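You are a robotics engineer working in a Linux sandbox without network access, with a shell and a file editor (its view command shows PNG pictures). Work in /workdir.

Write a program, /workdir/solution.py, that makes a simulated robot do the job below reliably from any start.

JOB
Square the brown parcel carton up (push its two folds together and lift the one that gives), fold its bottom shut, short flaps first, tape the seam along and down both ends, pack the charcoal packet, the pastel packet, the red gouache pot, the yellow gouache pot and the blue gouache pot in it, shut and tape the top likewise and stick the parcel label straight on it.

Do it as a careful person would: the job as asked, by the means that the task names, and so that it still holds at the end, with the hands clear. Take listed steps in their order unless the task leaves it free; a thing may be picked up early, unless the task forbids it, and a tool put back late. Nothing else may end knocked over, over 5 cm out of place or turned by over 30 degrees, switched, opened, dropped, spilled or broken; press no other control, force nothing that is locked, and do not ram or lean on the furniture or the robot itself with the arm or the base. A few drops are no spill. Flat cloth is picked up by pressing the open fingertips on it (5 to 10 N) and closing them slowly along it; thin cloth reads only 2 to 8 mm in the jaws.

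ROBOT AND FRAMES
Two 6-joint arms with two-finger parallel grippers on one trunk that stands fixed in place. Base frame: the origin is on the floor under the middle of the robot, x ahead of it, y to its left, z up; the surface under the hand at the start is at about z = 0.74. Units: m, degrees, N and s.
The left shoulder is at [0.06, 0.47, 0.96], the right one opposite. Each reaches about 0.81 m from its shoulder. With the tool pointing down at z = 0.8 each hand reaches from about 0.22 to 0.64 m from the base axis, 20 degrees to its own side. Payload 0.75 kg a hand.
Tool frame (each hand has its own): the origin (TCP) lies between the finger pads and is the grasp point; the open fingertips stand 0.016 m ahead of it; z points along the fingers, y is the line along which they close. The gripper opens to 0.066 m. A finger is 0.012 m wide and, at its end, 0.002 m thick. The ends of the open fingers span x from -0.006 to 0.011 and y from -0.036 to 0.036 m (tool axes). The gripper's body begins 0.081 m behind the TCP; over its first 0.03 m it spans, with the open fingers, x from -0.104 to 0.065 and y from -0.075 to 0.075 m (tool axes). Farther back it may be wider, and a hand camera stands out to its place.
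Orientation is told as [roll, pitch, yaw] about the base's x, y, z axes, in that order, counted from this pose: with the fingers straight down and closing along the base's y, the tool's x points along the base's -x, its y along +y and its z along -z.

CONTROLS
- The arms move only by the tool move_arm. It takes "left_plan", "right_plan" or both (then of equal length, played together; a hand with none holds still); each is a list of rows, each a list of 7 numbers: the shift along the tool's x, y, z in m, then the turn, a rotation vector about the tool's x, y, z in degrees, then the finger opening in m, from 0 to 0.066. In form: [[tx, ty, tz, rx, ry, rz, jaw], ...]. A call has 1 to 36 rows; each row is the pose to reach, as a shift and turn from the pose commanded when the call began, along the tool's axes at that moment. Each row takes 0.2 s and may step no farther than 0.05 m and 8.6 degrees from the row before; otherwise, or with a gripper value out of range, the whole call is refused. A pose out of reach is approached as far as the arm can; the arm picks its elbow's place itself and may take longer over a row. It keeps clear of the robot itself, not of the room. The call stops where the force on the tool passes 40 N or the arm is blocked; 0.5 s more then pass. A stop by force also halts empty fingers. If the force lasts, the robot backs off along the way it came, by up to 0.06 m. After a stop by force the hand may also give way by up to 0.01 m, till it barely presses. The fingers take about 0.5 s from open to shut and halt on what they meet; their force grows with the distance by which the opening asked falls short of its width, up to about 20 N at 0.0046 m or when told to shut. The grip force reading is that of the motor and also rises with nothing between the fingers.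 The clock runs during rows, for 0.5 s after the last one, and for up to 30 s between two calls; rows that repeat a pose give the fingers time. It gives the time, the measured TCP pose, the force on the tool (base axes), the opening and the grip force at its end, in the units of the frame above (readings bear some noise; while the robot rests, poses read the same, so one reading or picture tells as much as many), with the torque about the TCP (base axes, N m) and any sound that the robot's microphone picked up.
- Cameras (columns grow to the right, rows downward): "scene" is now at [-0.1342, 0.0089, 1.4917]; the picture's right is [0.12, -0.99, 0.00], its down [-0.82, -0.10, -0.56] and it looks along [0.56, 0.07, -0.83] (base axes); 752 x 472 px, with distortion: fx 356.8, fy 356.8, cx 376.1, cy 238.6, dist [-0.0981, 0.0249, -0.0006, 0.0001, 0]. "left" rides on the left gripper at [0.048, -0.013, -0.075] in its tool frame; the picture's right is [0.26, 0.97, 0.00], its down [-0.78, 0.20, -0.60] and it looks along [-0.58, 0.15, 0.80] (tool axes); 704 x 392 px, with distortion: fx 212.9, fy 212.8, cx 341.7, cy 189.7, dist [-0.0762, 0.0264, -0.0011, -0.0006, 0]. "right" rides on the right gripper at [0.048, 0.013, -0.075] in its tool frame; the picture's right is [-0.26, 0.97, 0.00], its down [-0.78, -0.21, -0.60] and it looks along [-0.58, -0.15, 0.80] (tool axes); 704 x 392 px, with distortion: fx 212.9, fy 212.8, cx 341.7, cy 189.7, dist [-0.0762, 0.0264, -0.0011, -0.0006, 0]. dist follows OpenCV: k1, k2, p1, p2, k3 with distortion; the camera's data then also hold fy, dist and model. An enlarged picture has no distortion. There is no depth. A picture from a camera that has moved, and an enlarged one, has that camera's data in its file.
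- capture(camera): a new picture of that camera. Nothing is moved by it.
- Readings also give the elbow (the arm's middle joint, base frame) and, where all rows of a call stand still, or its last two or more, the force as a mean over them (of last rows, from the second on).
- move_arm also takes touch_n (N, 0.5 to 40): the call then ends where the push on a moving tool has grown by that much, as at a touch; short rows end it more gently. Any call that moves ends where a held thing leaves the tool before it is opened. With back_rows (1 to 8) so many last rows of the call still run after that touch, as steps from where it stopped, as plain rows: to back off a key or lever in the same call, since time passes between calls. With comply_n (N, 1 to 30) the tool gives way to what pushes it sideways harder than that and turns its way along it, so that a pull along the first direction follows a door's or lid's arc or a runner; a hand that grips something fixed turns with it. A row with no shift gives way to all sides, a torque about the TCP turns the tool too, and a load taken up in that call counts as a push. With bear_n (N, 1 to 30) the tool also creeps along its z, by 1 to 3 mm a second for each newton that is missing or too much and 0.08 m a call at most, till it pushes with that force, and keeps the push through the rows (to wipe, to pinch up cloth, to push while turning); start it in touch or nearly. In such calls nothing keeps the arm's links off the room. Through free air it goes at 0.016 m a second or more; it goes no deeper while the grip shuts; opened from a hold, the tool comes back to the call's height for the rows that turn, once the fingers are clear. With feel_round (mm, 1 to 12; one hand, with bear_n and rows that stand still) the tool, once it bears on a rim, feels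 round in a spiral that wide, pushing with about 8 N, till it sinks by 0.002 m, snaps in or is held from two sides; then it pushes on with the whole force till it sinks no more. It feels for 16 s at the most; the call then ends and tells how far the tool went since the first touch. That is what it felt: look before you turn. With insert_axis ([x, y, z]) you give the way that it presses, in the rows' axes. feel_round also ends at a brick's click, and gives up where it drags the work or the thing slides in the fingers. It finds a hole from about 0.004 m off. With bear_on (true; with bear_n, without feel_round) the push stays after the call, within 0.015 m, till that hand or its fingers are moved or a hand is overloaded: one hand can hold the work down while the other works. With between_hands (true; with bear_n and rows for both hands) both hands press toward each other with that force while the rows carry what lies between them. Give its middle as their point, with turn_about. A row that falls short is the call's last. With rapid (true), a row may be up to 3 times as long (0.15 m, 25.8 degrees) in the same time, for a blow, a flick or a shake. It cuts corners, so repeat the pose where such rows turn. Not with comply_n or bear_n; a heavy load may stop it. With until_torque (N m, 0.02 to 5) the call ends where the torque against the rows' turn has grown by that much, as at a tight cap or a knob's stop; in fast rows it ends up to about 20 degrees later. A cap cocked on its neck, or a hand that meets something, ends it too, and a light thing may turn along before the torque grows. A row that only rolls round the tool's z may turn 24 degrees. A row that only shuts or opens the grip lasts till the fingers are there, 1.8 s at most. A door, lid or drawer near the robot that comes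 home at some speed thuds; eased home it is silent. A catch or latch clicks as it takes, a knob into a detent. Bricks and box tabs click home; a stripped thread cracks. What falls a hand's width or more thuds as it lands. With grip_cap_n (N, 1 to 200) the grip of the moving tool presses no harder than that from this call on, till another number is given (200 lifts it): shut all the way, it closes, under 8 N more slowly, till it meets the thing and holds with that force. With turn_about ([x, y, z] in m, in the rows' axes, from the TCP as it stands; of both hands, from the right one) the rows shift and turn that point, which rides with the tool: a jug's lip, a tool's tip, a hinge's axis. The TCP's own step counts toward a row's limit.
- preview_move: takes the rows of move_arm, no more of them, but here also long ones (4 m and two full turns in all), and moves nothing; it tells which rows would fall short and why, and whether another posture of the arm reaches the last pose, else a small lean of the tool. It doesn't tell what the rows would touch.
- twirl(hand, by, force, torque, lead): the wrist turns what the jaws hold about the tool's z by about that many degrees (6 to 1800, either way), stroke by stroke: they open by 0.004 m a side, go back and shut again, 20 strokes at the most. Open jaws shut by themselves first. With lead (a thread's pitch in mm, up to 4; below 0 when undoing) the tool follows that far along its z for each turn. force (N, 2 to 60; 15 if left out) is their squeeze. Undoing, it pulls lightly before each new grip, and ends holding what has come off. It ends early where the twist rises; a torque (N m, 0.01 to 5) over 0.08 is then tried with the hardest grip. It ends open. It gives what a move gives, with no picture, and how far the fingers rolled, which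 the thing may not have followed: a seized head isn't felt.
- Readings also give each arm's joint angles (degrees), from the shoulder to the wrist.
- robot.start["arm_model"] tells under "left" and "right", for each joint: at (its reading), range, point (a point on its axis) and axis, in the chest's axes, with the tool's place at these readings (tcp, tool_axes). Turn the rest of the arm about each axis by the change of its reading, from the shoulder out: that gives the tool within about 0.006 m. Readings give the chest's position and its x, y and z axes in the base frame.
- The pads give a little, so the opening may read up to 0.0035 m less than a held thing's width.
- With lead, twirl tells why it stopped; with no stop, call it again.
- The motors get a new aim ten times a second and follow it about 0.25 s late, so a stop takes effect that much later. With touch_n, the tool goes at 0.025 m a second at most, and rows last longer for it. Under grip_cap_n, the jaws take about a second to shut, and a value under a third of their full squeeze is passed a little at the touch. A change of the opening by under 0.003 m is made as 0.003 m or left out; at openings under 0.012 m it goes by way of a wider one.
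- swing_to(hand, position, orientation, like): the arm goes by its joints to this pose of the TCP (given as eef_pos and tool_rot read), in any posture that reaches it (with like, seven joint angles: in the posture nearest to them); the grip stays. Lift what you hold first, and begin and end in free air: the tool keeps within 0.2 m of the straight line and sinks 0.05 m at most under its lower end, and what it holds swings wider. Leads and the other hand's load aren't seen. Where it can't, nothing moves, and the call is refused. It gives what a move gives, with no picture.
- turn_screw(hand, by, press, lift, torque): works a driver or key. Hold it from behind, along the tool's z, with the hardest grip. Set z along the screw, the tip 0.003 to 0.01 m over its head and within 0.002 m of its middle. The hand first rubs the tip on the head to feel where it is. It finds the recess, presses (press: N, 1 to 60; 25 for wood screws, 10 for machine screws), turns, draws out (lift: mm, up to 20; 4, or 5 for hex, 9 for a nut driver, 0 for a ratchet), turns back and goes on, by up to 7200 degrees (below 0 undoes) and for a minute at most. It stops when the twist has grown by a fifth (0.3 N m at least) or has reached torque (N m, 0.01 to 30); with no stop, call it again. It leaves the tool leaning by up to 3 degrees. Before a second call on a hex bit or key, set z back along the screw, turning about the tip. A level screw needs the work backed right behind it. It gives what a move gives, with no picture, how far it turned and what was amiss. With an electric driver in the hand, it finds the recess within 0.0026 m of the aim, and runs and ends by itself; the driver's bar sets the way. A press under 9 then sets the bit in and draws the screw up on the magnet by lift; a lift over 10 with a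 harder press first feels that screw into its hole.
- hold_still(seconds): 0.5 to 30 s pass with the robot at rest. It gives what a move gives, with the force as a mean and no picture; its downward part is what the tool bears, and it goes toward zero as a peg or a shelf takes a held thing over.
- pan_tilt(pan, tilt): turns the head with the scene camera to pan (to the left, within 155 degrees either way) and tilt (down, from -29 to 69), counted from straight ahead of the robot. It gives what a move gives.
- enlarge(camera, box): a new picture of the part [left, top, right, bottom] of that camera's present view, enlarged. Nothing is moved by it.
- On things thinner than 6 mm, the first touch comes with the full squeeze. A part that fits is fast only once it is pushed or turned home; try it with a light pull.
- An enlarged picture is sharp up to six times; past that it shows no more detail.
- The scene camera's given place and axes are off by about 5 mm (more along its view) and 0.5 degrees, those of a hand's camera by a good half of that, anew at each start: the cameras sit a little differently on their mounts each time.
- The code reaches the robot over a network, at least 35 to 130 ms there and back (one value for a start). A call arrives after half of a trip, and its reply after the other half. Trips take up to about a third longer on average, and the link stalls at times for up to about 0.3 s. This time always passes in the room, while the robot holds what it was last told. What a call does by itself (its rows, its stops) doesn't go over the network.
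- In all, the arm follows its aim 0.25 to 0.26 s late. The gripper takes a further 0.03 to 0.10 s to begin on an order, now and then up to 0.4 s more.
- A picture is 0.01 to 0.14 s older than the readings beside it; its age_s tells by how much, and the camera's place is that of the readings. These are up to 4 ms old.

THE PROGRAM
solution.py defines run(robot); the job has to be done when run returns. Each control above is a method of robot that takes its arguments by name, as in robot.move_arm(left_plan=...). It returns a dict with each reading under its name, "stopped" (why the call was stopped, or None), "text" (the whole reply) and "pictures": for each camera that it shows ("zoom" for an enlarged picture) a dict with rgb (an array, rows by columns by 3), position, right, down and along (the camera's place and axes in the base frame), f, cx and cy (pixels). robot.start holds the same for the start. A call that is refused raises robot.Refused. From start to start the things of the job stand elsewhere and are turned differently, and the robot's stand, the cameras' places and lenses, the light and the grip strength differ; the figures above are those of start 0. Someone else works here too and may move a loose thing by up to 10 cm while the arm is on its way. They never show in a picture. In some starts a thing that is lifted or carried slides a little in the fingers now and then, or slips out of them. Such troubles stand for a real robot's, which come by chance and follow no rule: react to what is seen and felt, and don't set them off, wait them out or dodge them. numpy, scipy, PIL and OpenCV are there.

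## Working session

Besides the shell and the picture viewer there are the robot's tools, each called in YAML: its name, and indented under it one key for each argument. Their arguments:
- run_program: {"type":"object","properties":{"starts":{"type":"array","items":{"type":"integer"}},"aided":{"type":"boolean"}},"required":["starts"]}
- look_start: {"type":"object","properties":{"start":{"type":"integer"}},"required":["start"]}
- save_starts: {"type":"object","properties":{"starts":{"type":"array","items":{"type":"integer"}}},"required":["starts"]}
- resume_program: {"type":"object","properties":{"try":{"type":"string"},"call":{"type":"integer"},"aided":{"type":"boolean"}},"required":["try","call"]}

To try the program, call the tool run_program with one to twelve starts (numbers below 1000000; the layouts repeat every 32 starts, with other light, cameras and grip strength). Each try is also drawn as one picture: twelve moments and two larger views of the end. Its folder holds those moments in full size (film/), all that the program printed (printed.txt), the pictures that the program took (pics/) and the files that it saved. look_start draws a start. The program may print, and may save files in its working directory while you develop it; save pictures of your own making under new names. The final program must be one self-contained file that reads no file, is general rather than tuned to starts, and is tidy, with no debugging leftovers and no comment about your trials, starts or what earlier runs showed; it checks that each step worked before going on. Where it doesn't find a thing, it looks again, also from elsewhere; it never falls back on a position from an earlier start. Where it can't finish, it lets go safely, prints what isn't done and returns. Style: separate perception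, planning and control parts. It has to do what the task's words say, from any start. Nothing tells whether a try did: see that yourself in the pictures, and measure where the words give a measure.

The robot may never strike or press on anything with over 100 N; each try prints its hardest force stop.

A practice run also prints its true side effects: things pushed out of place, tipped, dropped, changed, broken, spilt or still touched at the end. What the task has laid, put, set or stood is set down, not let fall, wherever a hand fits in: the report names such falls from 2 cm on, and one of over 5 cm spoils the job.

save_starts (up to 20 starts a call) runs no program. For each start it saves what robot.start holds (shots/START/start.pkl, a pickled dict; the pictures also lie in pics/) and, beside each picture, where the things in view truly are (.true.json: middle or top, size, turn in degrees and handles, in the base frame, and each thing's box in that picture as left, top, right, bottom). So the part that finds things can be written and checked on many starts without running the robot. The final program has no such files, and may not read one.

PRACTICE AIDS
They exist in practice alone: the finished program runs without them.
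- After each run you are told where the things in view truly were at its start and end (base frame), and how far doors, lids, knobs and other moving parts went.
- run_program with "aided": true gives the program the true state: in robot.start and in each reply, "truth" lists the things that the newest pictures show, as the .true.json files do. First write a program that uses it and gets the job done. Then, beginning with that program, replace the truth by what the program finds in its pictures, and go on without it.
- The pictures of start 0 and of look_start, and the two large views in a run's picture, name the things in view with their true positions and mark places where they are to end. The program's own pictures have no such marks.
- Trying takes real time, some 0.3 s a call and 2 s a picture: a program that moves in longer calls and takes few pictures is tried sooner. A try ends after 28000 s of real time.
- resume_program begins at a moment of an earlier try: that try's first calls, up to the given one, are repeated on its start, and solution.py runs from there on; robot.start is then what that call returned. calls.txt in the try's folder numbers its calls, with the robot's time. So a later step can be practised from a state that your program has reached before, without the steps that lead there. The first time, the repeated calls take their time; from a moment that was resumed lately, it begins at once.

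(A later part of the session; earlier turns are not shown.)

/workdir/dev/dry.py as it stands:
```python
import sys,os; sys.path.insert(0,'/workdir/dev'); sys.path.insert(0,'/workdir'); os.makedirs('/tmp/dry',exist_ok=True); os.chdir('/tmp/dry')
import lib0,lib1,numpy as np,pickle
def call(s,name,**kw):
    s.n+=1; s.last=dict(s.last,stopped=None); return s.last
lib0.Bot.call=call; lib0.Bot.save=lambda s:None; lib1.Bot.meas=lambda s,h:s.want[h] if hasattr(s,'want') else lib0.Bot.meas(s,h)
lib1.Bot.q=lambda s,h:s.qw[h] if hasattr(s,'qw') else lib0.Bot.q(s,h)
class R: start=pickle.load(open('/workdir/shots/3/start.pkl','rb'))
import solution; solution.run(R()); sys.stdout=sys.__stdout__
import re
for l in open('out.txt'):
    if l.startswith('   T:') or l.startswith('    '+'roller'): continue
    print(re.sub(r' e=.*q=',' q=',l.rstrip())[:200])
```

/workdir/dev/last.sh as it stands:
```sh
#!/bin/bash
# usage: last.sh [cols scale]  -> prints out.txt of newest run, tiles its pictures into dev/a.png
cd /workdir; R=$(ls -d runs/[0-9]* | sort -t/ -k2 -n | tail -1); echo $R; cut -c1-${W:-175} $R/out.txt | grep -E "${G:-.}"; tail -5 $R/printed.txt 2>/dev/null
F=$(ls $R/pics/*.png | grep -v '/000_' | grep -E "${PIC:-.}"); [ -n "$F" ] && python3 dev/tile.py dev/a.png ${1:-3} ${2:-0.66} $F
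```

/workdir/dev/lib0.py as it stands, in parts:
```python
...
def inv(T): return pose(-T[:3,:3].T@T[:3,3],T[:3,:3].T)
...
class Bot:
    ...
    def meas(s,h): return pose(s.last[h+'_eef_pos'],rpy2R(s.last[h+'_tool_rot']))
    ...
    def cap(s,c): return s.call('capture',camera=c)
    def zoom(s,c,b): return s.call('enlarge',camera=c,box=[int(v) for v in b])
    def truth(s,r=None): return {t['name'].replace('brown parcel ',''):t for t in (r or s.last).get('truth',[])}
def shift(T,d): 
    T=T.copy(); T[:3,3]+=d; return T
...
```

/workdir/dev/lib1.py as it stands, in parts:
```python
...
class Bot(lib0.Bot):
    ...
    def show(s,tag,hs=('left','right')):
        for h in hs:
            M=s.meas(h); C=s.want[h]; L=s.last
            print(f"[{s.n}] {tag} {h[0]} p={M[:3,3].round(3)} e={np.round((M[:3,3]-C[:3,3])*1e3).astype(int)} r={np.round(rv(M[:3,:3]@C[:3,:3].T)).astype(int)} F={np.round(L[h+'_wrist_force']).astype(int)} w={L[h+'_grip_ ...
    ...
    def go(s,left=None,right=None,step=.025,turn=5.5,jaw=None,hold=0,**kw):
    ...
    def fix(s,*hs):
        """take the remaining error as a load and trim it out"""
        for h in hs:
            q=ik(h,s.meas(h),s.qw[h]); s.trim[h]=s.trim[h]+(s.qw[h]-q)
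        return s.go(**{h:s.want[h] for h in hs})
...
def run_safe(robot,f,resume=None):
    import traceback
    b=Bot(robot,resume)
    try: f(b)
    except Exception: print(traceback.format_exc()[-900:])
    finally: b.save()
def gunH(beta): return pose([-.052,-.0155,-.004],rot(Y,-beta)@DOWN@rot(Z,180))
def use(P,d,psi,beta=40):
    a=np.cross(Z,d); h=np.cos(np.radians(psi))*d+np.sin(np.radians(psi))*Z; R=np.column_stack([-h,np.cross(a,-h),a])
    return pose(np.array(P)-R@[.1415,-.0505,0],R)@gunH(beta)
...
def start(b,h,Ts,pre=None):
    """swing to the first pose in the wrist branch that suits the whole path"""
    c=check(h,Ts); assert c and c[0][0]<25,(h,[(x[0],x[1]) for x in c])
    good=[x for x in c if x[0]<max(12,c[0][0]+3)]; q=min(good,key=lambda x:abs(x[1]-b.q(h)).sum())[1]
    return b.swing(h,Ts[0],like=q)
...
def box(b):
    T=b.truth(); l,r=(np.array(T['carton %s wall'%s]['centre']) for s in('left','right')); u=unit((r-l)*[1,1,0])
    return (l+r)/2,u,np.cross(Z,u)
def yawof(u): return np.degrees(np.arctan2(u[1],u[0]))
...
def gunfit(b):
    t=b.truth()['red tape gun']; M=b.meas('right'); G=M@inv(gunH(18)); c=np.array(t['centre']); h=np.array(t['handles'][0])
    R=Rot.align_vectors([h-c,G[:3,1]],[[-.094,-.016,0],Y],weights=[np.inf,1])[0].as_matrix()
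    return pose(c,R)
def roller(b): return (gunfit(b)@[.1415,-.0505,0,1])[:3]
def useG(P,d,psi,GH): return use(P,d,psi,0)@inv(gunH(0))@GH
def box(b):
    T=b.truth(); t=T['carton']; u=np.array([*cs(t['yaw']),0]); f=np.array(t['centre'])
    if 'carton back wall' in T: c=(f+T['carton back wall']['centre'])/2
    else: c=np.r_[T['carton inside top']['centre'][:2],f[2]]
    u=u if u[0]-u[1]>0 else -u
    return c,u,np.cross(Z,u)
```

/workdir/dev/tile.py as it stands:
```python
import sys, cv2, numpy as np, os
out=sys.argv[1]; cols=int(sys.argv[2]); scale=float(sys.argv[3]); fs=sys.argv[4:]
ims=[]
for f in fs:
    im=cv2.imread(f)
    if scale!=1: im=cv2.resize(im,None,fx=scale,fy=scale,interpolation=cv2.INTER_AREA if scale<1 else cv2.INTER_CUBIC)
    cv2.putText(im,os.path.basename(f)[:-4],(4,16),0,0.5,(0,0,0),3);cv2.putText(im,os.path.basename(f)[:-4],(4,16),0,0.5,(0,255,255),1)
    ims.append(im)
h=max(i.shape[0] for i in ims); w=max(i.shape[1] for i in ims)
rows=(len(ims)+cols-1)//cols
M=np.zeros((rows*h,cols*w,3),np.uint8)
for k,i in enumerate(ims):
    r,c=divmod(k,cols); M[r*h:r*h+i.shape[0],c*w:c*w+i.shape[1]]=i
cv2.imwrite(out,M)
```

View /workdir/dev/a.png

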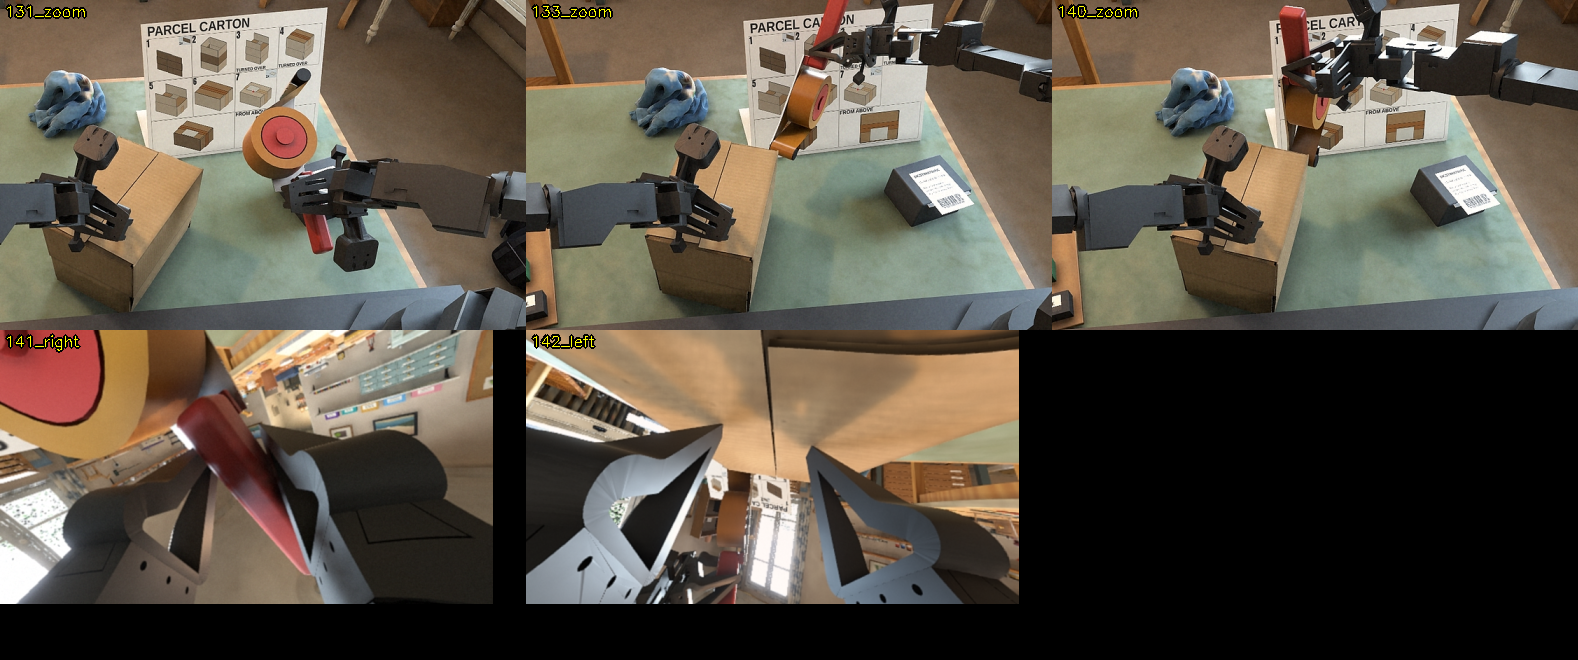

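```bash
cd /workdir
cat > solution.py <<'E'
import sys; sys.path.insert(0,'/workdir/dev')
from lib1 import *
def main(b):
    def rep(tag):
        b.show(tag,['right']); G=inv(gunfit(b))@b.meas('right'); print('    beta',np.degrees(np.arctan2(G[0,2],-G[2,2])).round(1),G[:3,3].round(3))
    T=b.want['right']; b.zoom('scene',[330,60,630,320])
    b.go(jaw=dict(right=0),hold=6,grip_cap_n=10); rep('grip')
    for h in(.05,.1,.14,.18,.22):
        b.go(right=shift(T,h*Z),step=.012,hold=1); rep(h)
    b.go(jaw=dict(right=0),hold=5,grip_cap_n=200); rep('tight'); b.zoom('scene',[400,60,620,260]); b.cap('right')
def run(robot): run_safe(robot,main,(29,85))
E
```

```text
(no output)
```

resume_program:
  try: "029_start3"
  call: 85
  aided: true

```text
start 3: the program ran to its end; ended at 217 s after 10 calls; force stops 0; side effects: wj carton back bottom is still touched; wj carton front bottom is still touched; wj gun is still touched; picture: runs/033_start3/film.png
truly, at the start (base frame, m): brown parcel carton middle [0.348, 0.133, 0.742], turned -85.0 degrees; charcoal packet middle [0.249, 0.374, 0.76], turned 102.0 degrees; brown parcel carton inside top [0.303, 0.129, 0.828], turned -85.0 degrees; pastel packet middle [0.332, 0.392, 0.759], turned 102.0 degrees; red gouache pot middle [0.484, 0.471, 0.774], turned 102.0 degrees; yellow gouache pot middle [0.503, 0.383, 0.774], turned 102.0 degrees; blue gouache pot middle [0.42, 0.411, 0.774], turned 102.0 degrees; parcel label middle [0.424, -0.48, 0.815], turned -74.0 degrees; label feeder middle [0.449, -0.473, 0.777], turned -74.0 degrees; red tape gun middle [0.353, -0.305, 0.769], turned 6.0 degrees; parcel goods board middle [0.371, 0.4, 0.744], turned 102.0 degrees; brown parcel carton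 left top flap middle [0.434, 0.176, 0.749], turned to 0.0 degrees (shut 90.0, open 0.0); carton leaflet middle [0.718, -0.321, 0.873], turned -86.0 degrees; small canvas middle [0.63, 0.72, 0.869], turned -3.0 degrees; brown parcel carton left wall middle [0.345, 0.168, 0.749], turned to 2.0 degrees (shut 90.0, open 0.0); brown parcel carton front top flap middle [0.441, 0.141, 0.742], turned to 0.0 degrees (shut 90.0, open 0.0)
truly, at the end (base frame, m): brown parcel carton middle [0.304, -0.112, 0.876], turned -37.0 degrees; charcoal packet middle [0.249, 0.374, 0.76], turned 102.0 degrees; brown parcel carton inside top [0.356, -0.043, 0.921], turned -37.0 degrees; pastel packet middle [0.332, 0.392, 0.759], turned 102.0 degrees; blue gouache pot middle [0.42, 0.411, 0.774], turned 102.0 degrees; parcel label middle [0.424, -0.48, 0.815], turned -74.0 degrees; brown parcel carton left bottom flap middle [0.291, 0.008, 0.919], turned to 95.5 degrees (shut 90.0, open 0.0); brown parcel carton back bottom flap middle [0.377, -0.004, 0.928], turned to 89.3 degrees (shut 90.0, open 0.0); brown parcel carton front bottom flap middle [0.33, -0.078, 0.927], turned to 89.6 degrees (shut 90.0, open 0.0); red tape gun middle [0.342, -0.306, 0.943], turned 6.0 degrees; brown parcel carton left wall middle [0.256, 0.032, 0.876], turned to 92.1 degrees (shut 90.0, open 0.0); brown parcel carton back wall middle [0.403, 0.031, 0.876], turned to 87.9 degrees (shut 90.0, open 0.0); brown parcel carton right bottom flap middle [0.416, -0.089, 0.919], turned to 95.7 degrees (shut 90.0, open 0.0); brown parcel carton left top flap middle [0.256, 0.032, 0.786], turned to -0.0 degrees (shut 90.0, open 0.0); brown parcel carton front top flap middle [0.307, -0.108, 0.783], turned to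 6.4 degrees (shut 90.0, open 0.0); brown parcel carton right wall middle [0.451, -0.114, 0.876], turned to 92.1 degrees (shut 90.0, open 0.0)
truly, parts that move: brown parcel carton left top flap turns from 90 (shut) to 0 (open) degrees: 0 at the start, 0 to 0 on the way, -0 at the end; brown parcel carton left wall turns from 90 (shut) to 0 (open) degrees: 2 at the start, 2 to 92.1 on the way, 92.1 at the end; brown parcel carton front top flap turns from 90 (shut) to 0 (open) degrees: 0 at the start, 0 to 6.4 on the way, 6.4 at the end; brown parcel carton left bottom flap turns from 90 (shut) to 0 (open) degrees: 95.5 at the start, 95.5 to 95.5 on the way, 95.5 at the end; brown parcel carton front bottom flap turns from 90 (shut) to 0 (open) degrees: 90 at the start, 89.5 to 90 on the way, 89.6 at the end; brown parcel carton back bottom flap turns from 90 (shut) to 0 (open) degrees: 89.1 at the start, 89.1 to 89.3 on the way, 89.3 at the end; brown parcel carton right bottom flap turns from 90 (shut) to 0 (open) degrees: 95.7 at the start, 95.7 to 95.7 on the way, 95.7 at the end; brown parcel carton back wall turns from 90 (shut) to 0 (open) degrees: 88.1 at the start, 87.9 to 88.1 on the way, 87.9 at the end
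```

```bash
cd /workdir; W=220 dev/last.sh 3 0.7
```

```text
runs/033_start3
[87] grip r p=[ 0.305 -0.326  0.763] e=[ 2  0 -2] r=[0 0 0] F=[1 1 4] w=22.0 g=10 q=[  30   17  135    0   27 -156] 
    beta 0.1 [-0.049 -0.014 -0.006]
[88] 0.05 r p=[ 0.302 -0.327  0.813] e=[-1 -1 -2] r=[0 0 0] F=[ -2   0 -12] w=22.0 g=10 q=[  30    8  135    0   38 -156] 
    beta 14.5 [-0.052 -0.015 -0.006]
[89] 0.1 r p=[ 0.302 -0.327  0.863] e=[-1 -1 -2] r=[0 0 0] F=[  0   0 -11] w=22.0 g=10 q=[  30   -1  132    0   49 -156] 
    beta 31.0 [-0.055 -0.015 -0.007]
[90] 0.14 r p=[ 0.301 -0.327  0.902] e=[-2 -1 -3] r=[0 0 0] F=[  0   1 -10] w=22.0 g=11 q=[  30   -6  128    0   58 -156] 
    beta 46.7 [-0.056 -0.015 -0.008]
[91] 0.18 r p=[ 0.301 -0.327  0.941] e=[-2 -1 -4] r=[0 1 0] F=[  0  -1 -13] w=22.0 g=10 q=[  31   -9  124    0   66 -155] 
    beta 51.1 [-0.057 -0.015 -0.009]
[92] 0.22 r p=[ 0.301 -0.326  0.981] e=[-2  0 -4] r=[0 1 0] F=[  1   0 -11] w=22.0 g=10 q=[  31  -12  118    0   74 -155] 
    beta 50.8 [-0.056 -0.014 -0.009]
[93] tight r p=[ 0.301 -0.326  0.982] e=[-2  0 -3] r=[0 1 0] F=[ 2  0 -9] w=21.7 g=32 q=[  31  -12  118    0   74 -155] 
    beta 50.8 [-0.057 -0.015 -0.009]
```

View /workdir/dev/a.png

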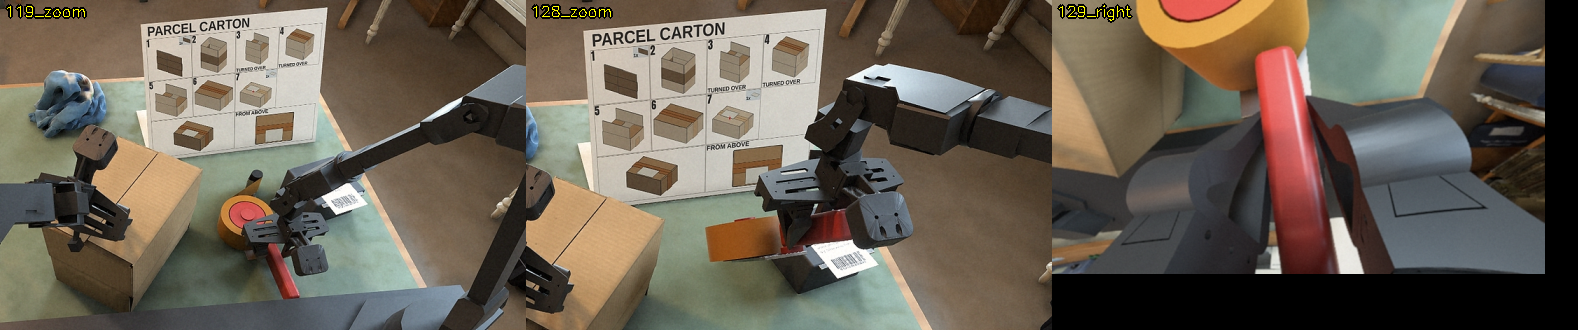

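```bash
cd /workdir
sed -i 's/def gunH(beta): return pose(\[-.052,-.0155,-.004\]/def gunH(beta): return pose([-.057,-.0155,-.009]/; s/G=M@inv(gunH(18))/G=M@inv(gunH(51))/' dev/lib1.py
cat >> dev/lib1.py <<'E'
def rep(b,tag):
    b.show(tag,['right']); cc,uu,aa=box(b); r=roller(b)-cc-.053*Z; G=inv(gunfit(b))@b.meas('right'); T=b.truth()
    print('    roller',(np.array([r@uu,r@aa,r[2]])*1e3).round(),'beta',np.degrees(np.arctan2(G[0,2],-G[2,2])).round(1),'box',cc.round(3),round(yawof(uu)),[round(t['now']) for n,t in T.items() if 'flap' in n and ('front' in n or 'back' in n)])
E
cat > solution.py <<'E'
import sys; sys.path.insert(0,'/workdir/dev')
from lib1 import *
def main(b):
    c,u,a=box(b); top=c+.053*Z
    g=lambda x,z,h:use(top+x*u+z*Z,-u,h,51)
    W=[g(.19,.03,110),g(.16,-.06,140),g(.130,-.06,140),g(.130,-.03,140),g(.130,0,135),g(.128,.005,125),g(.122,.007,115),g(.08,.006,105),g(.02,.006,100)]
    b.go(right=shift(b.want['right'],.12*Z))
    start(b,'right',W); b.go(right=W[1]); b.fix('right'); b.zoom('scene',[270,60,570,320]); rep(b,'near')
    b.go(right=W[2],step=.008,hold=2); rep(b,'wall')
    b.go(right=W[3:5],step=.008); rep(b,'up'); b.zoom('scene',[370,100,520,230])
    b.go(right=W[5:8],step=.008,turn=3); rep(b,'over')
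    b.go(right=W[8:],step=.008,turn=3); rep(b,'top'); b.zoom('scene',[320,100,520,260]); b.cap('right'); b.cap('left')
    print(list(b.truth()))
def run(robot): run_safe(robot,main,(33,95))
E
python3 dev/dry.py
```

```text
[100] near r p=[ 0.626 -0.235  0.97 ] q=[  6  60  29  60  91 -26]
[101] wall r p=[ 0.602 -0.217  0.97 ] q=[  8  50  46  60  85 -33]
[102] up r p=[ 0.595 -0.211  1.045] q=[ 10  45  40  56  88 -25]
[104] over r p=[ 0.491 -0.133  1.118] q=[ 29  17  66  29  67 -23]
[105] top r p=[ 0.43  -0.087  1.124] q=[ 40  11  73  18  60 -13]
['carton', 'charcoal packet', 'carton inside', 'pastel packet', 'red gouache pot', 'blue gouache pot', 'parcel label', 'carton left bottom flap', 'carton back bottom flap', 'carton front bottom flap',
```

resume_program:
  try: "033_start3"
  call: 95
  aided: true

```text
start 3: the program ran to its end; ended at 225 s after 5 calls; force stops 0; side effects: wj carton back bottom is still touched; wj carton front bottom is still touched; picture: runs/034_start3/film.png
truly, at the start (base frame, m): brown parcel carton middle [0.348, 0.133, 0.742], turned -85.0 degrees; charcoal packet middle [0.249, 0.374, 0.76], turned 102.0 degrees; brown parcel carton inside top [0.303, 0.129, 0.828], turned -85.0 degrees; pastel packet middle [0.332, 0.392, 0.759], turned 102.0 degrees; red gouache pot middle [0.484, 0.471, 0.774], turned 102.0 degrees; yellow gouache pot middle [0.503, 0.383, 0.774], turned 102.0 degrees; blue gouache pot middle [0.42, 0.411, 0.774], turned 102.0 degrees; parcel label middle [0.424, -0.48, 0.815], turned -74.0 degrees; label feeder middle [0.449, -0.473, 0.777], turned -74.0 degrees; red tape gun middle [0.353, -0.305, 0.769], turned 6.0 degrees; parcel goods board middle [0.371, 0.4, 0.744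], turned 102.0 degrees; brown parcel carton left top flap middle [0.434, 0.176, 0.749], turned to 0.0 degrees (shut 90.0, open 0.0); carton leaflet middle [0.718, -0.321, 0.873], turned -86.0 degrees; small canvas middle [0.63, 0.72, 0.869], turned -3.0 degrees; brown parcel carton left wall middle [0.345, 0.168, 0.749], turned to 2.0 degrees (shut 90.0, open 0.0); brown parcel carton front top flap middle [0.441, 0.141, 0.742], turned to 0.0 degrees (shut 90.0, open 0.0)
truly, at the end (base frame, m): brown parcel carton middle [0.305, -0.112, 0.876], turned -37.0 degrees; charcoal packet middle [0.249, 0.374, 0.76], turned 102.0 degrees; brown parcel carton inside top [0.357, -0.043, 0.921], turned -37.0 degrees; pastel packet middle [0.332, 0.392, 0.759], turned 102.0 degrees; red gouache pot middle [0.484, 0.471, 0.774], turned 102.0 degrees; yellow gouache pot middle [0.503, 0.383, 0.774], turned 102.0 degrees; blue gouache pot middle [0.42, 0.411, 0.774], turned 102.0 degrees; parcel label middle [0.424, -0.48, 0.815], turned -74.0 degrees; brown parcel carton left bottom flap middle [0.292, 0.007, 0.919], turned to 95.5 degrees (shut 90.0, open 0.0); brown parcel carton back bottom flap middle [0.378, -0.004, 0.93], turned to 85.8 degrees (shut 90.0, open 0.0); brown parcel carton front bottom flap middle [0.331, -0.078, 0.93], turned to 86.3 degrees (shut 90.0, open 0.0); brown parcel carton left wall middle [0.257, 0.032, 0.876], turned to 92.0 degrees (shut 90.0, open 0.0); brown parcel carton back wall middle [0.404, 0.03, 0.876], turned to 88.0 degrees (shut 90.0, open 0.0); brown parcel carton right bottom flap middle [0.417, -0.09, 0.919], turned to 95.7 degrees (shut 90.0, open 0.0); brown parcel carton left top flap middle [0.257, 0.032, 0.786], turned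 to -0.0 degrees (shut 90.0, open 0.0); carton leaflet middle [0.718, -0.321, 0.873], turned -86.0 degrees
truly, parts that move: brown parcel carton left top flap turns from 90 (shut) to 0 (open) degrees: 0 at the start, 0 to 0 on the way, -0 at the end; brown parcel carton left wall turns from 90 (shut) to 0 (open) degrees: 2 at the start, 2 to 92.1 on the way, 92 at the end; brown parcel carton front top flap turns from 90 (shut) to 0 (open) degrees: 0 at the start, 0 to 6.2 on the way, 6 at the end; brown parcel carton left bottom flap turns from 90 (shut) to 0 (open) degrees: 95.5 at the start, 95.5 to 95.5 on the way, 95.5 at the end; brown parcel carton front bottom flap turns from 90 (shut) to 0 (open) degrees: 90 at the start, 86.3 to 90 on the way, 86.3 at the end; brown parcel carton back bottom flap turns from 90 (shut) to 0 (open) degrees: 89.1 at the start, 85.8 to 89.3 on the way, 85.8 at the end; brown parcel carton right bottom flap turns from 90 (shut) to 0 (open) degrees: 95.7 at the start, 95.7 to 95.7 on the way, 95.7 at the end; brown parcel carton back wall turns from 90 (shut) to 0 (open) degrees: 88.1 at the start, 87.9 to 88.1 on the way, 88 at the end
```

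```bash
cd /workdir; W=220 dev/last.sh 3 0.7
```

```text
runs/034_start3
[100] near r p=[ 0.626 -0.235  0.969] e=[0 0 0] r=[0 0 0] F=[-4 -1  2] w=0.0 g=20 q=[  6  61  26  60  92 -26] 
", line 79, in run_safe
    try: f(b)
         ~^^^
  File "solution.py", line 8, in main
    start(b,'right',W); b.go(right=W[1]); b.fix('right'); b.zoom('scene',[270,60,570,320]); rep(b,'near')
                                                                                            ~~~^^^^^^^^^^
  File "/workdir/dev/lib1.py", line 156, in rep
    b.show(tag,['right']); cc,uu,aa=box(b); r=roller(b)-cc-.053*Z; G=inv(gunfit(b))@b.meas('right'); T=b.truth()
                                              ~~~~~~^^^
  File "/workdir/dev/lib1.py", line 147, in roller
    def roller(b): return (gunfit(b)@[.1415,-.0505,0,1])[:3]
                           ~~~~~~^^^
  File "/workdir/dev/lib1.py", line 144, in gunfit
    t=b.truth()['red tape gun']; M=b.meas('right'); G=M@inv(gunH(51)); c=np.array(t['centre']); h=np.array(t['handles'][0])
      ~~~~~~~~~^^^^^^^^^^^^^^^^
KeyError: 'red tape gun'
```

View /workdir/dev/a.png

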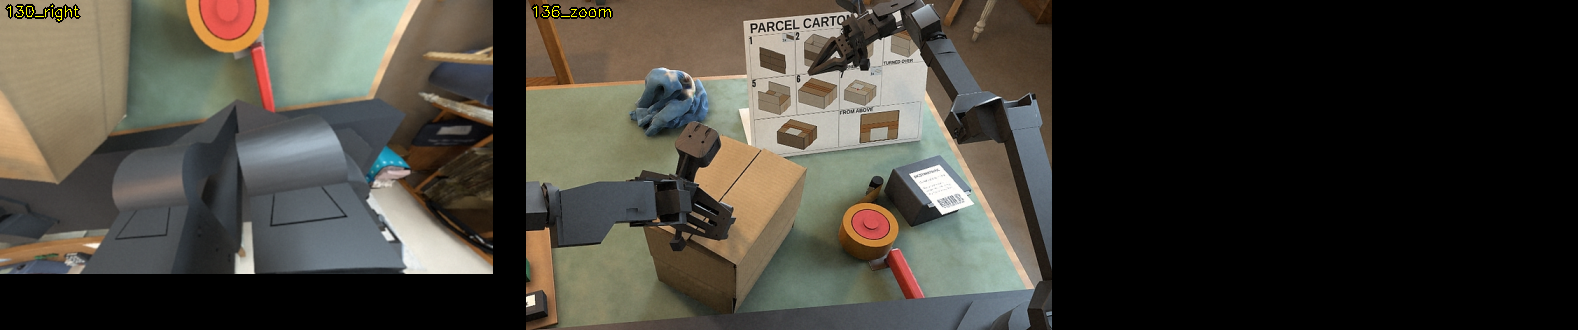

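```bash
cd /workdir; tail -n 22 runs/034_start3/calls.txt | tr '\n' ';'; echo; tail -n 16 runs/033_start3/calls.txt | tr '\n' ';'; echo;  tail -n 16 runs/029_start3/calls.txt | tr '\n' ';'; ls runs/034_start3/film; ls runs/034_start3/pics
```

```text
79 192.7 s move_arm;80 195.3 s move_arm;81 196.1 s move_arm;82 197.2 s move_arm;83 198.2 s move_arm;84 201.2 s swing_to;85 202.9 s move_arm;86 202.9 s enlarge;87 207.1 s move_arm;88 208.9 s move_arm;89 210.7 s move_arm;90 212.6 s move_arm;91 214.2 s move_arm;92 215.7 s move_arm;93 217.5 s move_arm;94 217.5 s enlarge;95 217.6 s capture;96 219.2 s move_arm;97 221.7 s swing_to;98 223.6 s move_arm;99 224.6 s move_arm;100 224.6 s enlarge;
80 195.3 s move_arm;81 196.1 s move_arm;82 197.2 s move_arm;83 198.2 s move_arm;84 201.2 s swing_to;85 202.9 s move_arm;86 202.9 s enlarge;87 207.1 s move_arm;88 208.9 s move_arm;89 210.7 s move_arm;90 212.2 s move_arm;91 213.8 s move_arm;92 215.3 s move_arm;93 217.1 s move_arm;94 217.1 s enlarge;95 217.2 s capture;
80 195.3 s move_arm;81 196.1 s move_arm;82 197.2 s move_arm;83 198.2 s move_arm;84 201.2 s swing_to;85 202.9 s move_arm;86 202.9 s enlarge;87 205.1 s move_arm;88 206.9 s move_arm;89 208.7 s move_arm;90 210.4 s move_arm;91 212.2 s move_arm;92 212.2 s enlarge;93 214.2 s move_arm;94 216.2 s move_arm;95 216.2 s enlarge;00_196s.png
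01_196s.png
02_207s.png
03_207s.png
04_207s.png
05_207s.png
06_219s.png
07_219s.png
08_219s.png
09_219s.png
10_225s.png
11_225s.png
130_right.json
130_right.png
136_zoom.json
136_zoom.png
```

```bash
cd /workdir
cat > solution.py <<'E'
import sys; sys.path.insert(0,'/workdir/dev')
from lib1 import *
def main(b):
    c,u,a=box(b); top=c+.053*Z
    T=b.want['right']; b.zoom('scene',[330,60,630,320])
    b.go(jaw=dict(right=0),hold=6,grip_cap_n=15)
    b.go(right=shift(T,.2*Z),step=.012,hold=1); rep(b,'lift')
    b.go(jaw=dict(right=0),hold=5,grip_cap_n=200)
    GH=inv(gunfit(b))@b.meas('right'); b.mem['GH']=GH
    g=lambda x,z,h:useG(top+x*u+z*Z,-u,h,GH)
    W=[g(.19,.03,110),g(.16,-.06,135),g(.130,-.06,135),g(.130,-.03,135),g(.130,0,135),g(.128,.005,125),g(.122,.007,115),g(.08,.006,105),g(.02,.006,100)]
    b.go(right=shift(b.want['right'],.14*Z))
    start(b,'right',W); b.go(right=W[1]); b.fix('right'); b.zoom('scene',[270,60,570,320]); rep(b,'near')
    b.go(right=W[2],step=.008,hold=2); rep(b,'wall')
    b.go(right=W[3:5],step=.008); rep(b,'up'); b.zoom('scene',[370,100,520,230])
    b.go(right=W[5:8],step=.008,turn=3); rep(b,'over')
    b.go(right=W[8:],step=.008,turn=3); rep(b,'top'); b.zoom('scene',[320,100,520,260]); b.cap('right'); b.cap('left')
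    print(list(b.truth()))
def run(robot): run_safe(robot,main,(29,85))
E
```

```text
(no output)
```

resume_program:
  try: "029_start3"
  call: 85
  aided: true

```text
start 3: the program ran to its end; ended at 214 s after 5 calls; force stops 0; side effects: wj carton back bottom is still touched; wj carton front bottom is still touched; wj gun is still touched; picture: runs/035_start3/film.png
truly, at the start (base frame, m): brown parcel carton middle [0.348, 0.133, 0.742], turned -85.0 degrees; charcoal packet middle [0.249, 0.374, 0.76], turned 102.0 degrees; brown parcel carton inside top [0.303, 0.129, 0.828], turned -85.0 degrees; pastel packet middle [0.332, 0.392, 0.759], turned 102.0 degrees; red gouache pot middle [0.484, 0.471, 0.774], turned 102.0 degrees; yellow gouache pot middle [0.503, 0.383, 0.774], turned 102.0 degrees; blue gouache pot middle [0.42, 0.411, 0.774], turned 102.0 degrees; parcel label middle [0.424, -0.48, 0.815], turned -74.0 degrees; label feeder middle [0.449, -0.473, 0.777], turned -74.0 degrees; red tape gun middle [0.353, -0.305, 0.769], turned 6.0 degrees; parcel goods board middle [0.371, 0.4, 0.744], turned 102.0 degrees; brown parcel carton left top flap middle [0.434, 0.176, 0.749], turned to 0.0 degrees (shut 90.0, open 0.0); carton leaflet middle [0.718, -0.321, 0.873], turned -86.0 degrees; small canvas middle [0.63, 0.72, 0.869], turned -3.0 degrees; brown parcel carton left wall middle [0.345, 0.168, 0.749], turned to 2.0 degrees (shut 90.0, open 0.0); brown parcel carton front top flap middle [0.441, 0.141, 0.742], turned to 0.0 degrees (shut 90.0, open 0.0)
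truly, at the end (base frame, m): brown parcel carton middle [0.304, -0.112, 0.876], turned -37.0 degrees; charcoal packet middle [0.249, 0.374, 0.76], turned 102.0 degrees; brown parcel carton inside top [0.356, -0.043, 0.921], turned -37.0 degrees; pastel packet middle [0.332, 0.392, 0.759], turned 102.0 degrees; red gouache pot middle [0.484, 0.471, 0.774], turned 102.0 degrees; yellow gouache pot middle [0.503, 0.383, 0.774], turned 102.0 degrees; blue gouache pot middle [0.42, 0.411, 0.774], turned 102.0 degrees; parcel label middle [0.424, -0.48, 0.815], turned -74.0 degrees; brown parcel carton left bottom flap middle [0.291, 0.008, 0.919], turned to 95.5 degrees (shut 90.0, open 0.0); brown parcel carton back bottom flap middle [0.377, -0.004, 0.928], turned to 89.3 degrees (shut 90.0, open 0.0); brown parcel carton front bottom flap middle [0.33, -0.078, 0.927], turned to 89.6 degrees (shut 90.0, open 0.0); red tape gun middle [0.343, -0.305, 1.063], turned 6.0 degrees; brown parcel carton left wall middle [0.256, 0.032, 0.876], turned to 92.1 degrees (shut 90.0, open 0.0); brown parcel carton back wall middle [0.403, 0.031, 0.876], turned to 87.9 degrees (shut 90.0, open 0.0); brown parcel carton right bottom flap middle [0.416, -0.089, 0.919], turned to 95.7 degrees (shut 90.0, open 0.0); brown parcel carton left top flap middle [0.256, 0.033, 0.786], turned to -0.0 degrees (shut 90.0, open 0.0)
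truly, parts that move: brown parcel carton left top flap turns from 90 (shut) to 0 (open) degrees: 0 at the start, 0 to 0 on the way, -0 at the end; brown parcel carton left wall turns from 90 (shut) to 0 (open) degrees: 2 at the start, 2 to 92.1 on the way, 92.1 at the end; brown parcel carton front top flap turns from 90 (shut) to 0 (open) degrees: 0 at the start, 0 to 6.3 on the way, 6.3 at the end; brown parcel carton left bottom flap turns from 90 (shut) to 0 (open) degrees: 95.5 at the start, 95.5 to 95.5 on the way, 95.5 at the end; brown parcel carton front bottom flap turns from 90 (shut) to 0 (open) degrees: 90 at the start, 89.6 to 90 on the way, 89.6 at the end; brown parcel carton back bottom flap turns from 90 (shut) to 0 (open) degrees: 89.1 at the start, 89.1 to 89.3 on the way, 89.3 at the end; brown parcel carton right bottom flap turns from 90 (shut) to 0 (open) degrees: 95.7 at the start, 95.7 to 95.7 on the way, 95.7 at the end; brown parcel carton back wall turns from 90 (shut) to 0 (open) degrees: 88.1 at the start, 87.9 to 88.1 on the way, 87.9 at the end
```

```bash
cd /workdir; W=220 dev/last.sh 3 0.7
```

```text
runs/035_start3
[88] lift r p=[ 0.301 -0.327  0.96 ] e=[-2 -2 -5] r=[0 1 0] F=[  0   0 -12] w=22.0 g=13 q=[  30  -11  122    0   70 -155] 
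    roller [ 250. -197. -118.] beta 50.7 box [ 0.354 -0.04   0.876] -37 [89, 90, 6]
Traceback (most recent call last):
  File "/workdir/dev/lib1.py", line 79, in run_safe
    try: f(b)
         ~^^^
  File "solution.py", line 13, in main
    start(b,'right',W); b.go(right=W[1]); b.fix('right'); b.zoom('scene',[270,60,570,320]); rep(b,'near')
    ~~~~~^^^^^^^^^^^^^
  File "/workdir/dev/lib1.py", line 116, in start
    c=check(h,Ts); assert c and c[0][0]<25,(h,[(x[0],x[1]) for x in c])
                          ^^^^^^^^^^^^^^^^
AssertionError: ('right', [])
```

View /workdir/dev/a.png

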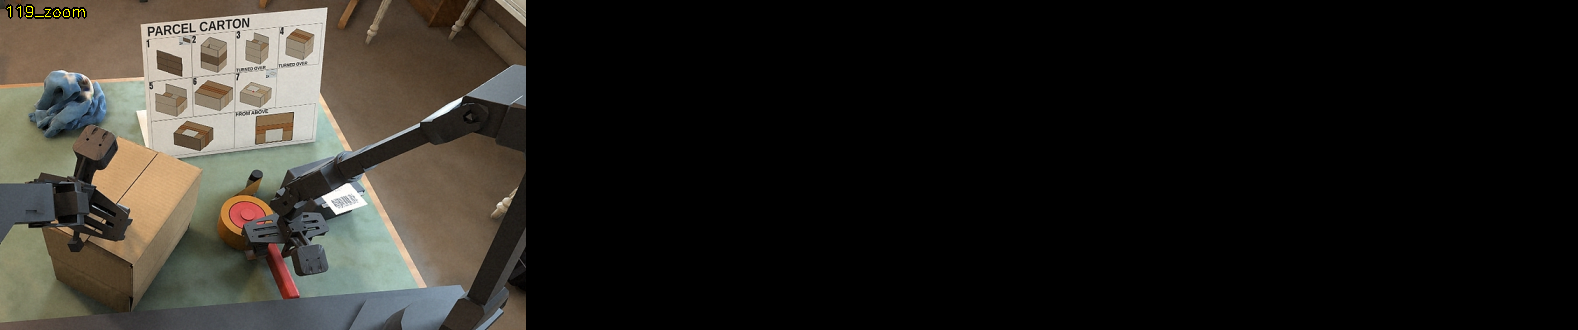

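```bash
cd /workdir; cat >> dev/dry.py <<'E'
E
sed -i 's/^class R:/lib1.gunfit=lambda b:b.meas("right")@lib1.inv(lib1.gunH(51)); lib1.rep=lambda b,t:b.show(t,["right"])\nclass R:/' dev/dry.py
sed -i 's/g(.19,.03,110)/g(.17,-.03,110)/' solution.py; python3 dev/dry.py
```

```text
[88] lift r p=[ 0.303 -0.326  0.965] q=[  31  -11  121    0   70 -155]
[94] near r p=[ 0.619 -0.228  0.985] q=[  8  53  36  57  87 -30]
[95] wall r p=[ 0.595 -0.21   0.985] q=[ 10  46  50  57  82 -34]
[96] up r p=[ 0.595 -0.21   1.045] q=[ 10  46  39  56  88 -25]
[98] over r p=[ 0.491 -0.132  1.118] q=[ 29  17  66  29  67 -23]
[99] top r p=[ 0.43  -0.086  1.124] q=[ 40  11  72  18  61 -13]
['carton', 'charcoal packet', 'carton inside', 'pastel packet', 'red gouache pot', 'blue gouache pot', 'parcel label', 'carton left bottom flap', 'carton back bottom flap', 'red tape gun', 'carton fro
```

resume_program:
  try: "029_start3"
  call: 85
  aided: true

```text
start 3: the program ran to its end; ended at 224 s after 17 calls; force stops 4, the hardest at 40 N; side effects: wj carton back bottom is still touched; wj carton front bottom is still touched; wj gun is still touched; picture: runs/036_start3/film.png
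truly, at the start (base frame, m): brown parcel carton middle [0.348, 0.133, 0.742], turned -85.0 degrees; charcoal packet middle [0.249, 0.374, 0.76], turned 102.0 degrees; brown parcel carton inside top [0.303, 0.129, 0.828], turned -85.0 degrees; pastel packet middle [0.332, 0.392, 0.759], turned 102.0 degrees; red gouache pot middle [0.484, 0.471, 0.774], turned 102.0 degrees; yellow gouache pot middle [0.503, 0.383, 0.774], turned 102.0 degrees; blue gouache pot middle [0.42, 0.411, 0.774], turned 102.0 degrees; parcel label middle [0.424, -0.48, 0.815], turned -74.0 degrees; label feeder middle [0.449, -0.473, 0.777], turned -74.0 degrees; red tape gun middle [0.353, -0.305, 0.769], turned 6.0 degrees; parcel goods board middle [0.371, 0.4, 0.744], turned 102.0 degrees; brown parcel carton left top flap middle [0.434, 0.176, 0.749], turned to 0.0 degrees (shut 90.0, open 0.0); carton leaflet middle [0.718, -0.321, 0.873], turned -86.0 degrees; small canvas middle [0.63, 0.72, 0.869], turned -3.0 degrees; brown parcel carton left wall middle [0.345, 0.168, 0.749], turned to 2.0 degrees (shut 90.0, open 0.0); brown parcel carton front top flap middle [0.441, 0.141, 0.742], turned to 0.0 degrees (shut 90.0, open 0.0)
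truly, at the end (base frame, m): brown parcel carton middle [0.304, -0.112, 0.876], turned -37.0 degrees; charcoal packet middle [0.249, 0.374, 0.76], turned 102.0 degrees; brown parcel carton inside top [0.356, -0.043, 0.921], turned -37.0 degrees; pastel packet middle [0.332, 0.392, 0.759], turned 102.0 degrees; red gouache pot middle [0.484, 0.471, 0.774], turned 102.0 degrees; yellow gouache pot middle [0.503, 0.383, 0.774], turned 102.0 degrees; blue gouache pot middle [0.42, 0.411, 0.774], turned 102.0 degrees; parcel label middle [0.424, -0.48, 0.815], turned -74.0 degrees; brown parcel carton left bottom flap middle [0.291, 0.007, 0.919], turned to 95.4 degrees (shut 90.0, open 0.0); brown parcel carton back bottom flap middle [0.377, -0.004, 0.929], turned to 87.6 degrees (shut 90.0, open 0.0); brown parcel carton front bottom flap middle [0.33, -0.078, 0.928], turned to 88.1 degrees (shut 90.0, open 0.0); red tape gun middle [0.572, -0.213, 0.885], turned 149.0 degrees; brown parcel carton left wall middle [0.256, 0.032, 0.876], turned to 91.9 degrees (shut 90.0, open 0.0); brown parcel carton back wall middle [0.403, 0.03, 0.876], turned to 88.1 degrees (shut 90.0, open 0.0); brown parcel carton right bottom flap middle [0.416, -0.089, 0.919], turned to 95.6 degrees (shut 90.0, open 0.0); brown parcel carton left top flap middle [0.256, 0.032, 0.786], turned to -0.0 degrees (shut 90.0, open 0.0)
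truly, parts that move: brown parcel carton left top flap turns from 90 (shut) to 0 (open) degrees: 0 at the start, 0 to 0 on the way, -0 at the end; brown parcel carton left wall turns from 90 (shut) to 0 (open) degrees: 2 at the start, 2 to 92.1 on the way, 91.9 at the end; brown parcel carton front top flap turns from 90 (shut) to 0 (open) degrees: 0 at the start, 0 to 6.5 on the way, 6.5 at the end; brown parcel carton left bottom flap turns from 90 (shut) to 0 (open) degrees: 95.5 at the start, 95.4 to 95.5 on the way, 95.4 at the end; brown parcel carton front bottom flap turns from 90 (shut) to 0 (open) degrees: 90 at the start, 88.1 to 90 on the way, 88.1 at the end; brown parcel carton back bottom flap turns from 90 (shut) to 0 (open) degrees: 89.1 at the start, 87.6 to 89.4 on the way, 87.6 at the end; brown parcel carton right bottom flap turns from 90 (shut) to 0 (open) degrees: 95.7 at the start, 95.6 to 95.7 on the way, 95.6 at the end; brown parcel carton back wall turns from 90 (shut) to 0 (open) degrees: 88.1 at the start, 87.9 to 88.1 on the way, 88.1 at the end
```

```bash
cd /workdir; W=220 dev/last.sh 3 0.7
```

```text
runs/036_start3
[88] lift r p=[ 0.301 -0.327  0.96 ] e=[-2 -2 -5] r=[0 1 0] F=[  0   0 -12] w=22.0 g=13 q=[  30  -11  122    0   70 -155] 
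    roller [ 250. -197. -118.] beta 50.7 box [ 0.354 -0.04   0.876] -37 [89, 90, 6]
[94] near r p=[ 0.619 -0.228  0.983] e=[ 0  0 -1] r=[0 0 0] F=[-26  -2  -6] w=21.7 g=32 q=[  7  54  34  57  88 -29] 
    roller [160.  -6. -54.] beta 49.2 box [ 0.354 -0.041  0.876] -37 [89, 90, 6]
STOP stopped in row 3 (right hand): the force on the tool passed its limit at 40 N (the readings are from after the stop); the commanded pose is now the me
[95] wall r p=[ 0.612 -0.222  0.948] e=[0 0 0] r=[0 0 0] F=[-18  -2  -6] w=21.7 g=32 q=[  8  55  41  57  86 -32] S
    roller [147. -10. -82.] beta 49.2 box [ 0.354 -0.041  0.876] -37 [89, 89]
STOP stopped in row 4 (right hand): the force on the tool passed its limit at 40 N (the readings are from after the stop); the commanded pose is now the me
[96] up r p=[ 0.611 -0.221  0.949] e=[0 0 0] r=[0 0 0] F=[-17  -1  -3] w=21.7 g=32 q=[  8  54  42  57  86 -31] S
    roller [145.  -8. -81.] beta 49.9 box [ 0.354 -0.041  0.876] -37 [89, 89]
STOP stopped in row 3 (right hand): the force on the tool passed its limit at 40 N (the readings are from after the stop); the commanded pose is now the me
[98] over r p=[ 0.609 -0.221  0.944] e=[0 0 0] r=[0 0 0] F=[-9  0 -4] w=21.7 g=32 q=[  8  54  43  57  85 -32] S
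    roller [144. -12. -87.] beta 48.9 box [ 0.354 -0.041  0.876] -37 [88, 89]
STOP stopped in row 3 (right hand): the force on the tool passed its limit at 40 N (the readings are from after the stop); the commanded pose is now the me
[99] top r p=[ 0.605 -0.218  0.93 ] e=[0 0 0] r=[0 0 0] F=[-18  -3  -5] w=21.7 g=32 q=[  9  53  46  56  84 -33] S
    roller [138. -15. -99.] beta 48.8 box [ 0.354 -0.041  0.876] -37 [88, 88]
['carton', 'charcoal packet', 'carton inside', 'pastel packet', 'red gouache pot', 'blue gouache pot', 'parcel label', 'carton left bottom flap', 'carton back bottom flap', 'carton front bottom flap', 'red tape gun', 'ca
```

View /workdir/dev/a.png

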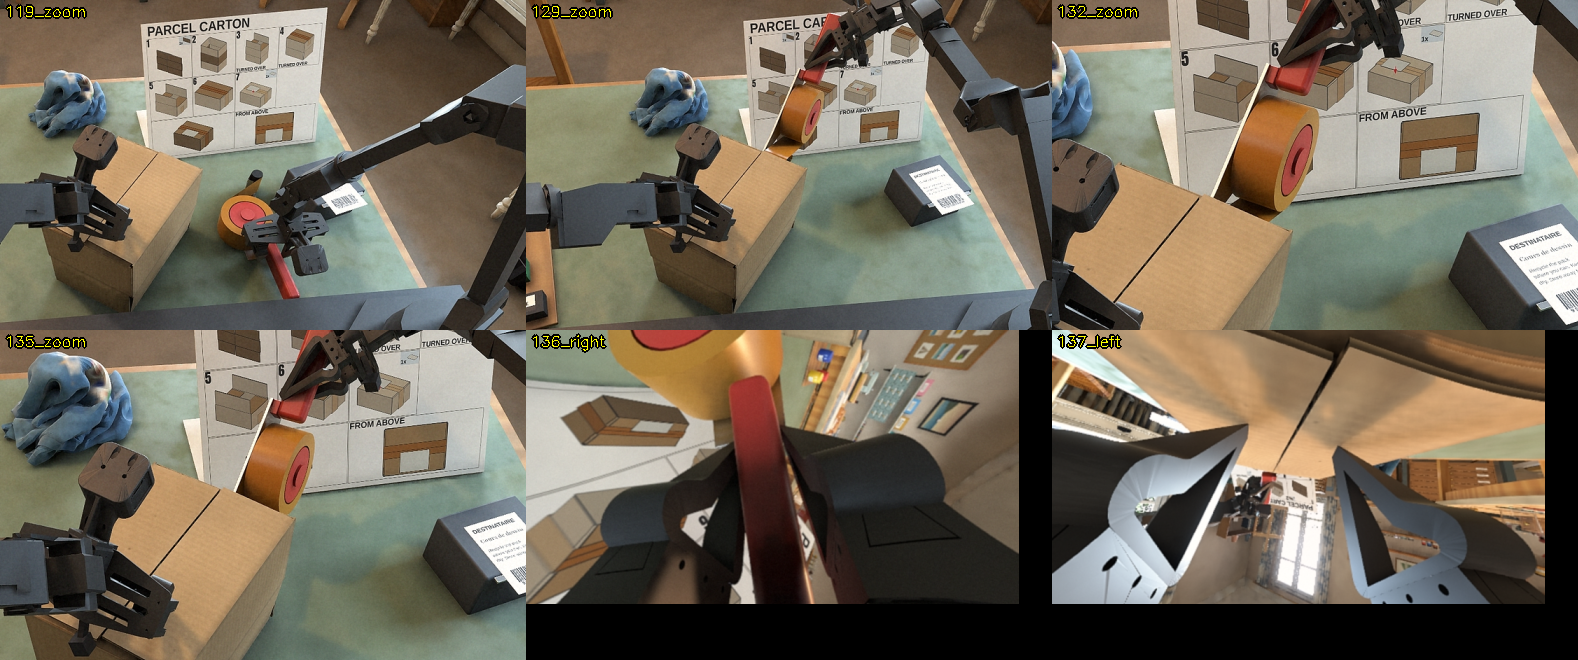

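```bash
cd /workdir
cat > solution.py <<'E'
import sys; sys.path.insert(0,'/workdir/dev')
from lib1 import *
def main(b):
    c,u,a=box(b); top=c+.053*Z; GH=b.mem['GH']
    g=lambda x,z,h:useG(top+x*u+z*Z,-u,h,GH)
    W=[g(.17,-.03,105),g(.15,-.06,115),g(.130,-.06,115),g(.130,-.03,112),g(.130,0,108),g(.128,.005,105),g(.122,.007,102),g(.08,.006,100),g(.02,.006,100)]
    start(b,'right',W); b.go(right=W[1]); b.fix('right'); b.zoom('scene',[270,60,570,320]); rep(b,'near')
    for tag,w in(('wall',W[2:3]),('up',W[3:5]),('over',W[5:8]),('top',W[8:])):
        r=b.go(right=w,step=.008,turn=3,hold=1); rep(b,tag)
        if r['stopped']: break
    b.zoom('scene',[320,100,520,260]); b.cap('left')
def run(robot): run_safe(robot,main,(36,90))
E
python3 dev/dry.py
```

```text
[94] near r p=[ 0.571 -0.193  1.034] q=[ 15  32  60  44  72 -36]
[95] wall r p=[ 0.555 -0.181  1.034] q=[ 17  29  65  44  69 -36]
[96] up r p=[ 0.539 -0.168  1.106] q=[ 21  24  57  35  73 -28]
[97] over r p=[ 0.478 -0.123  1.124] q=[ 32  15  67  24  65 -21]
[98] top r p=[ 0.43  -0.087  1.124] q=[ 40  11  73  19  61 -13]
```

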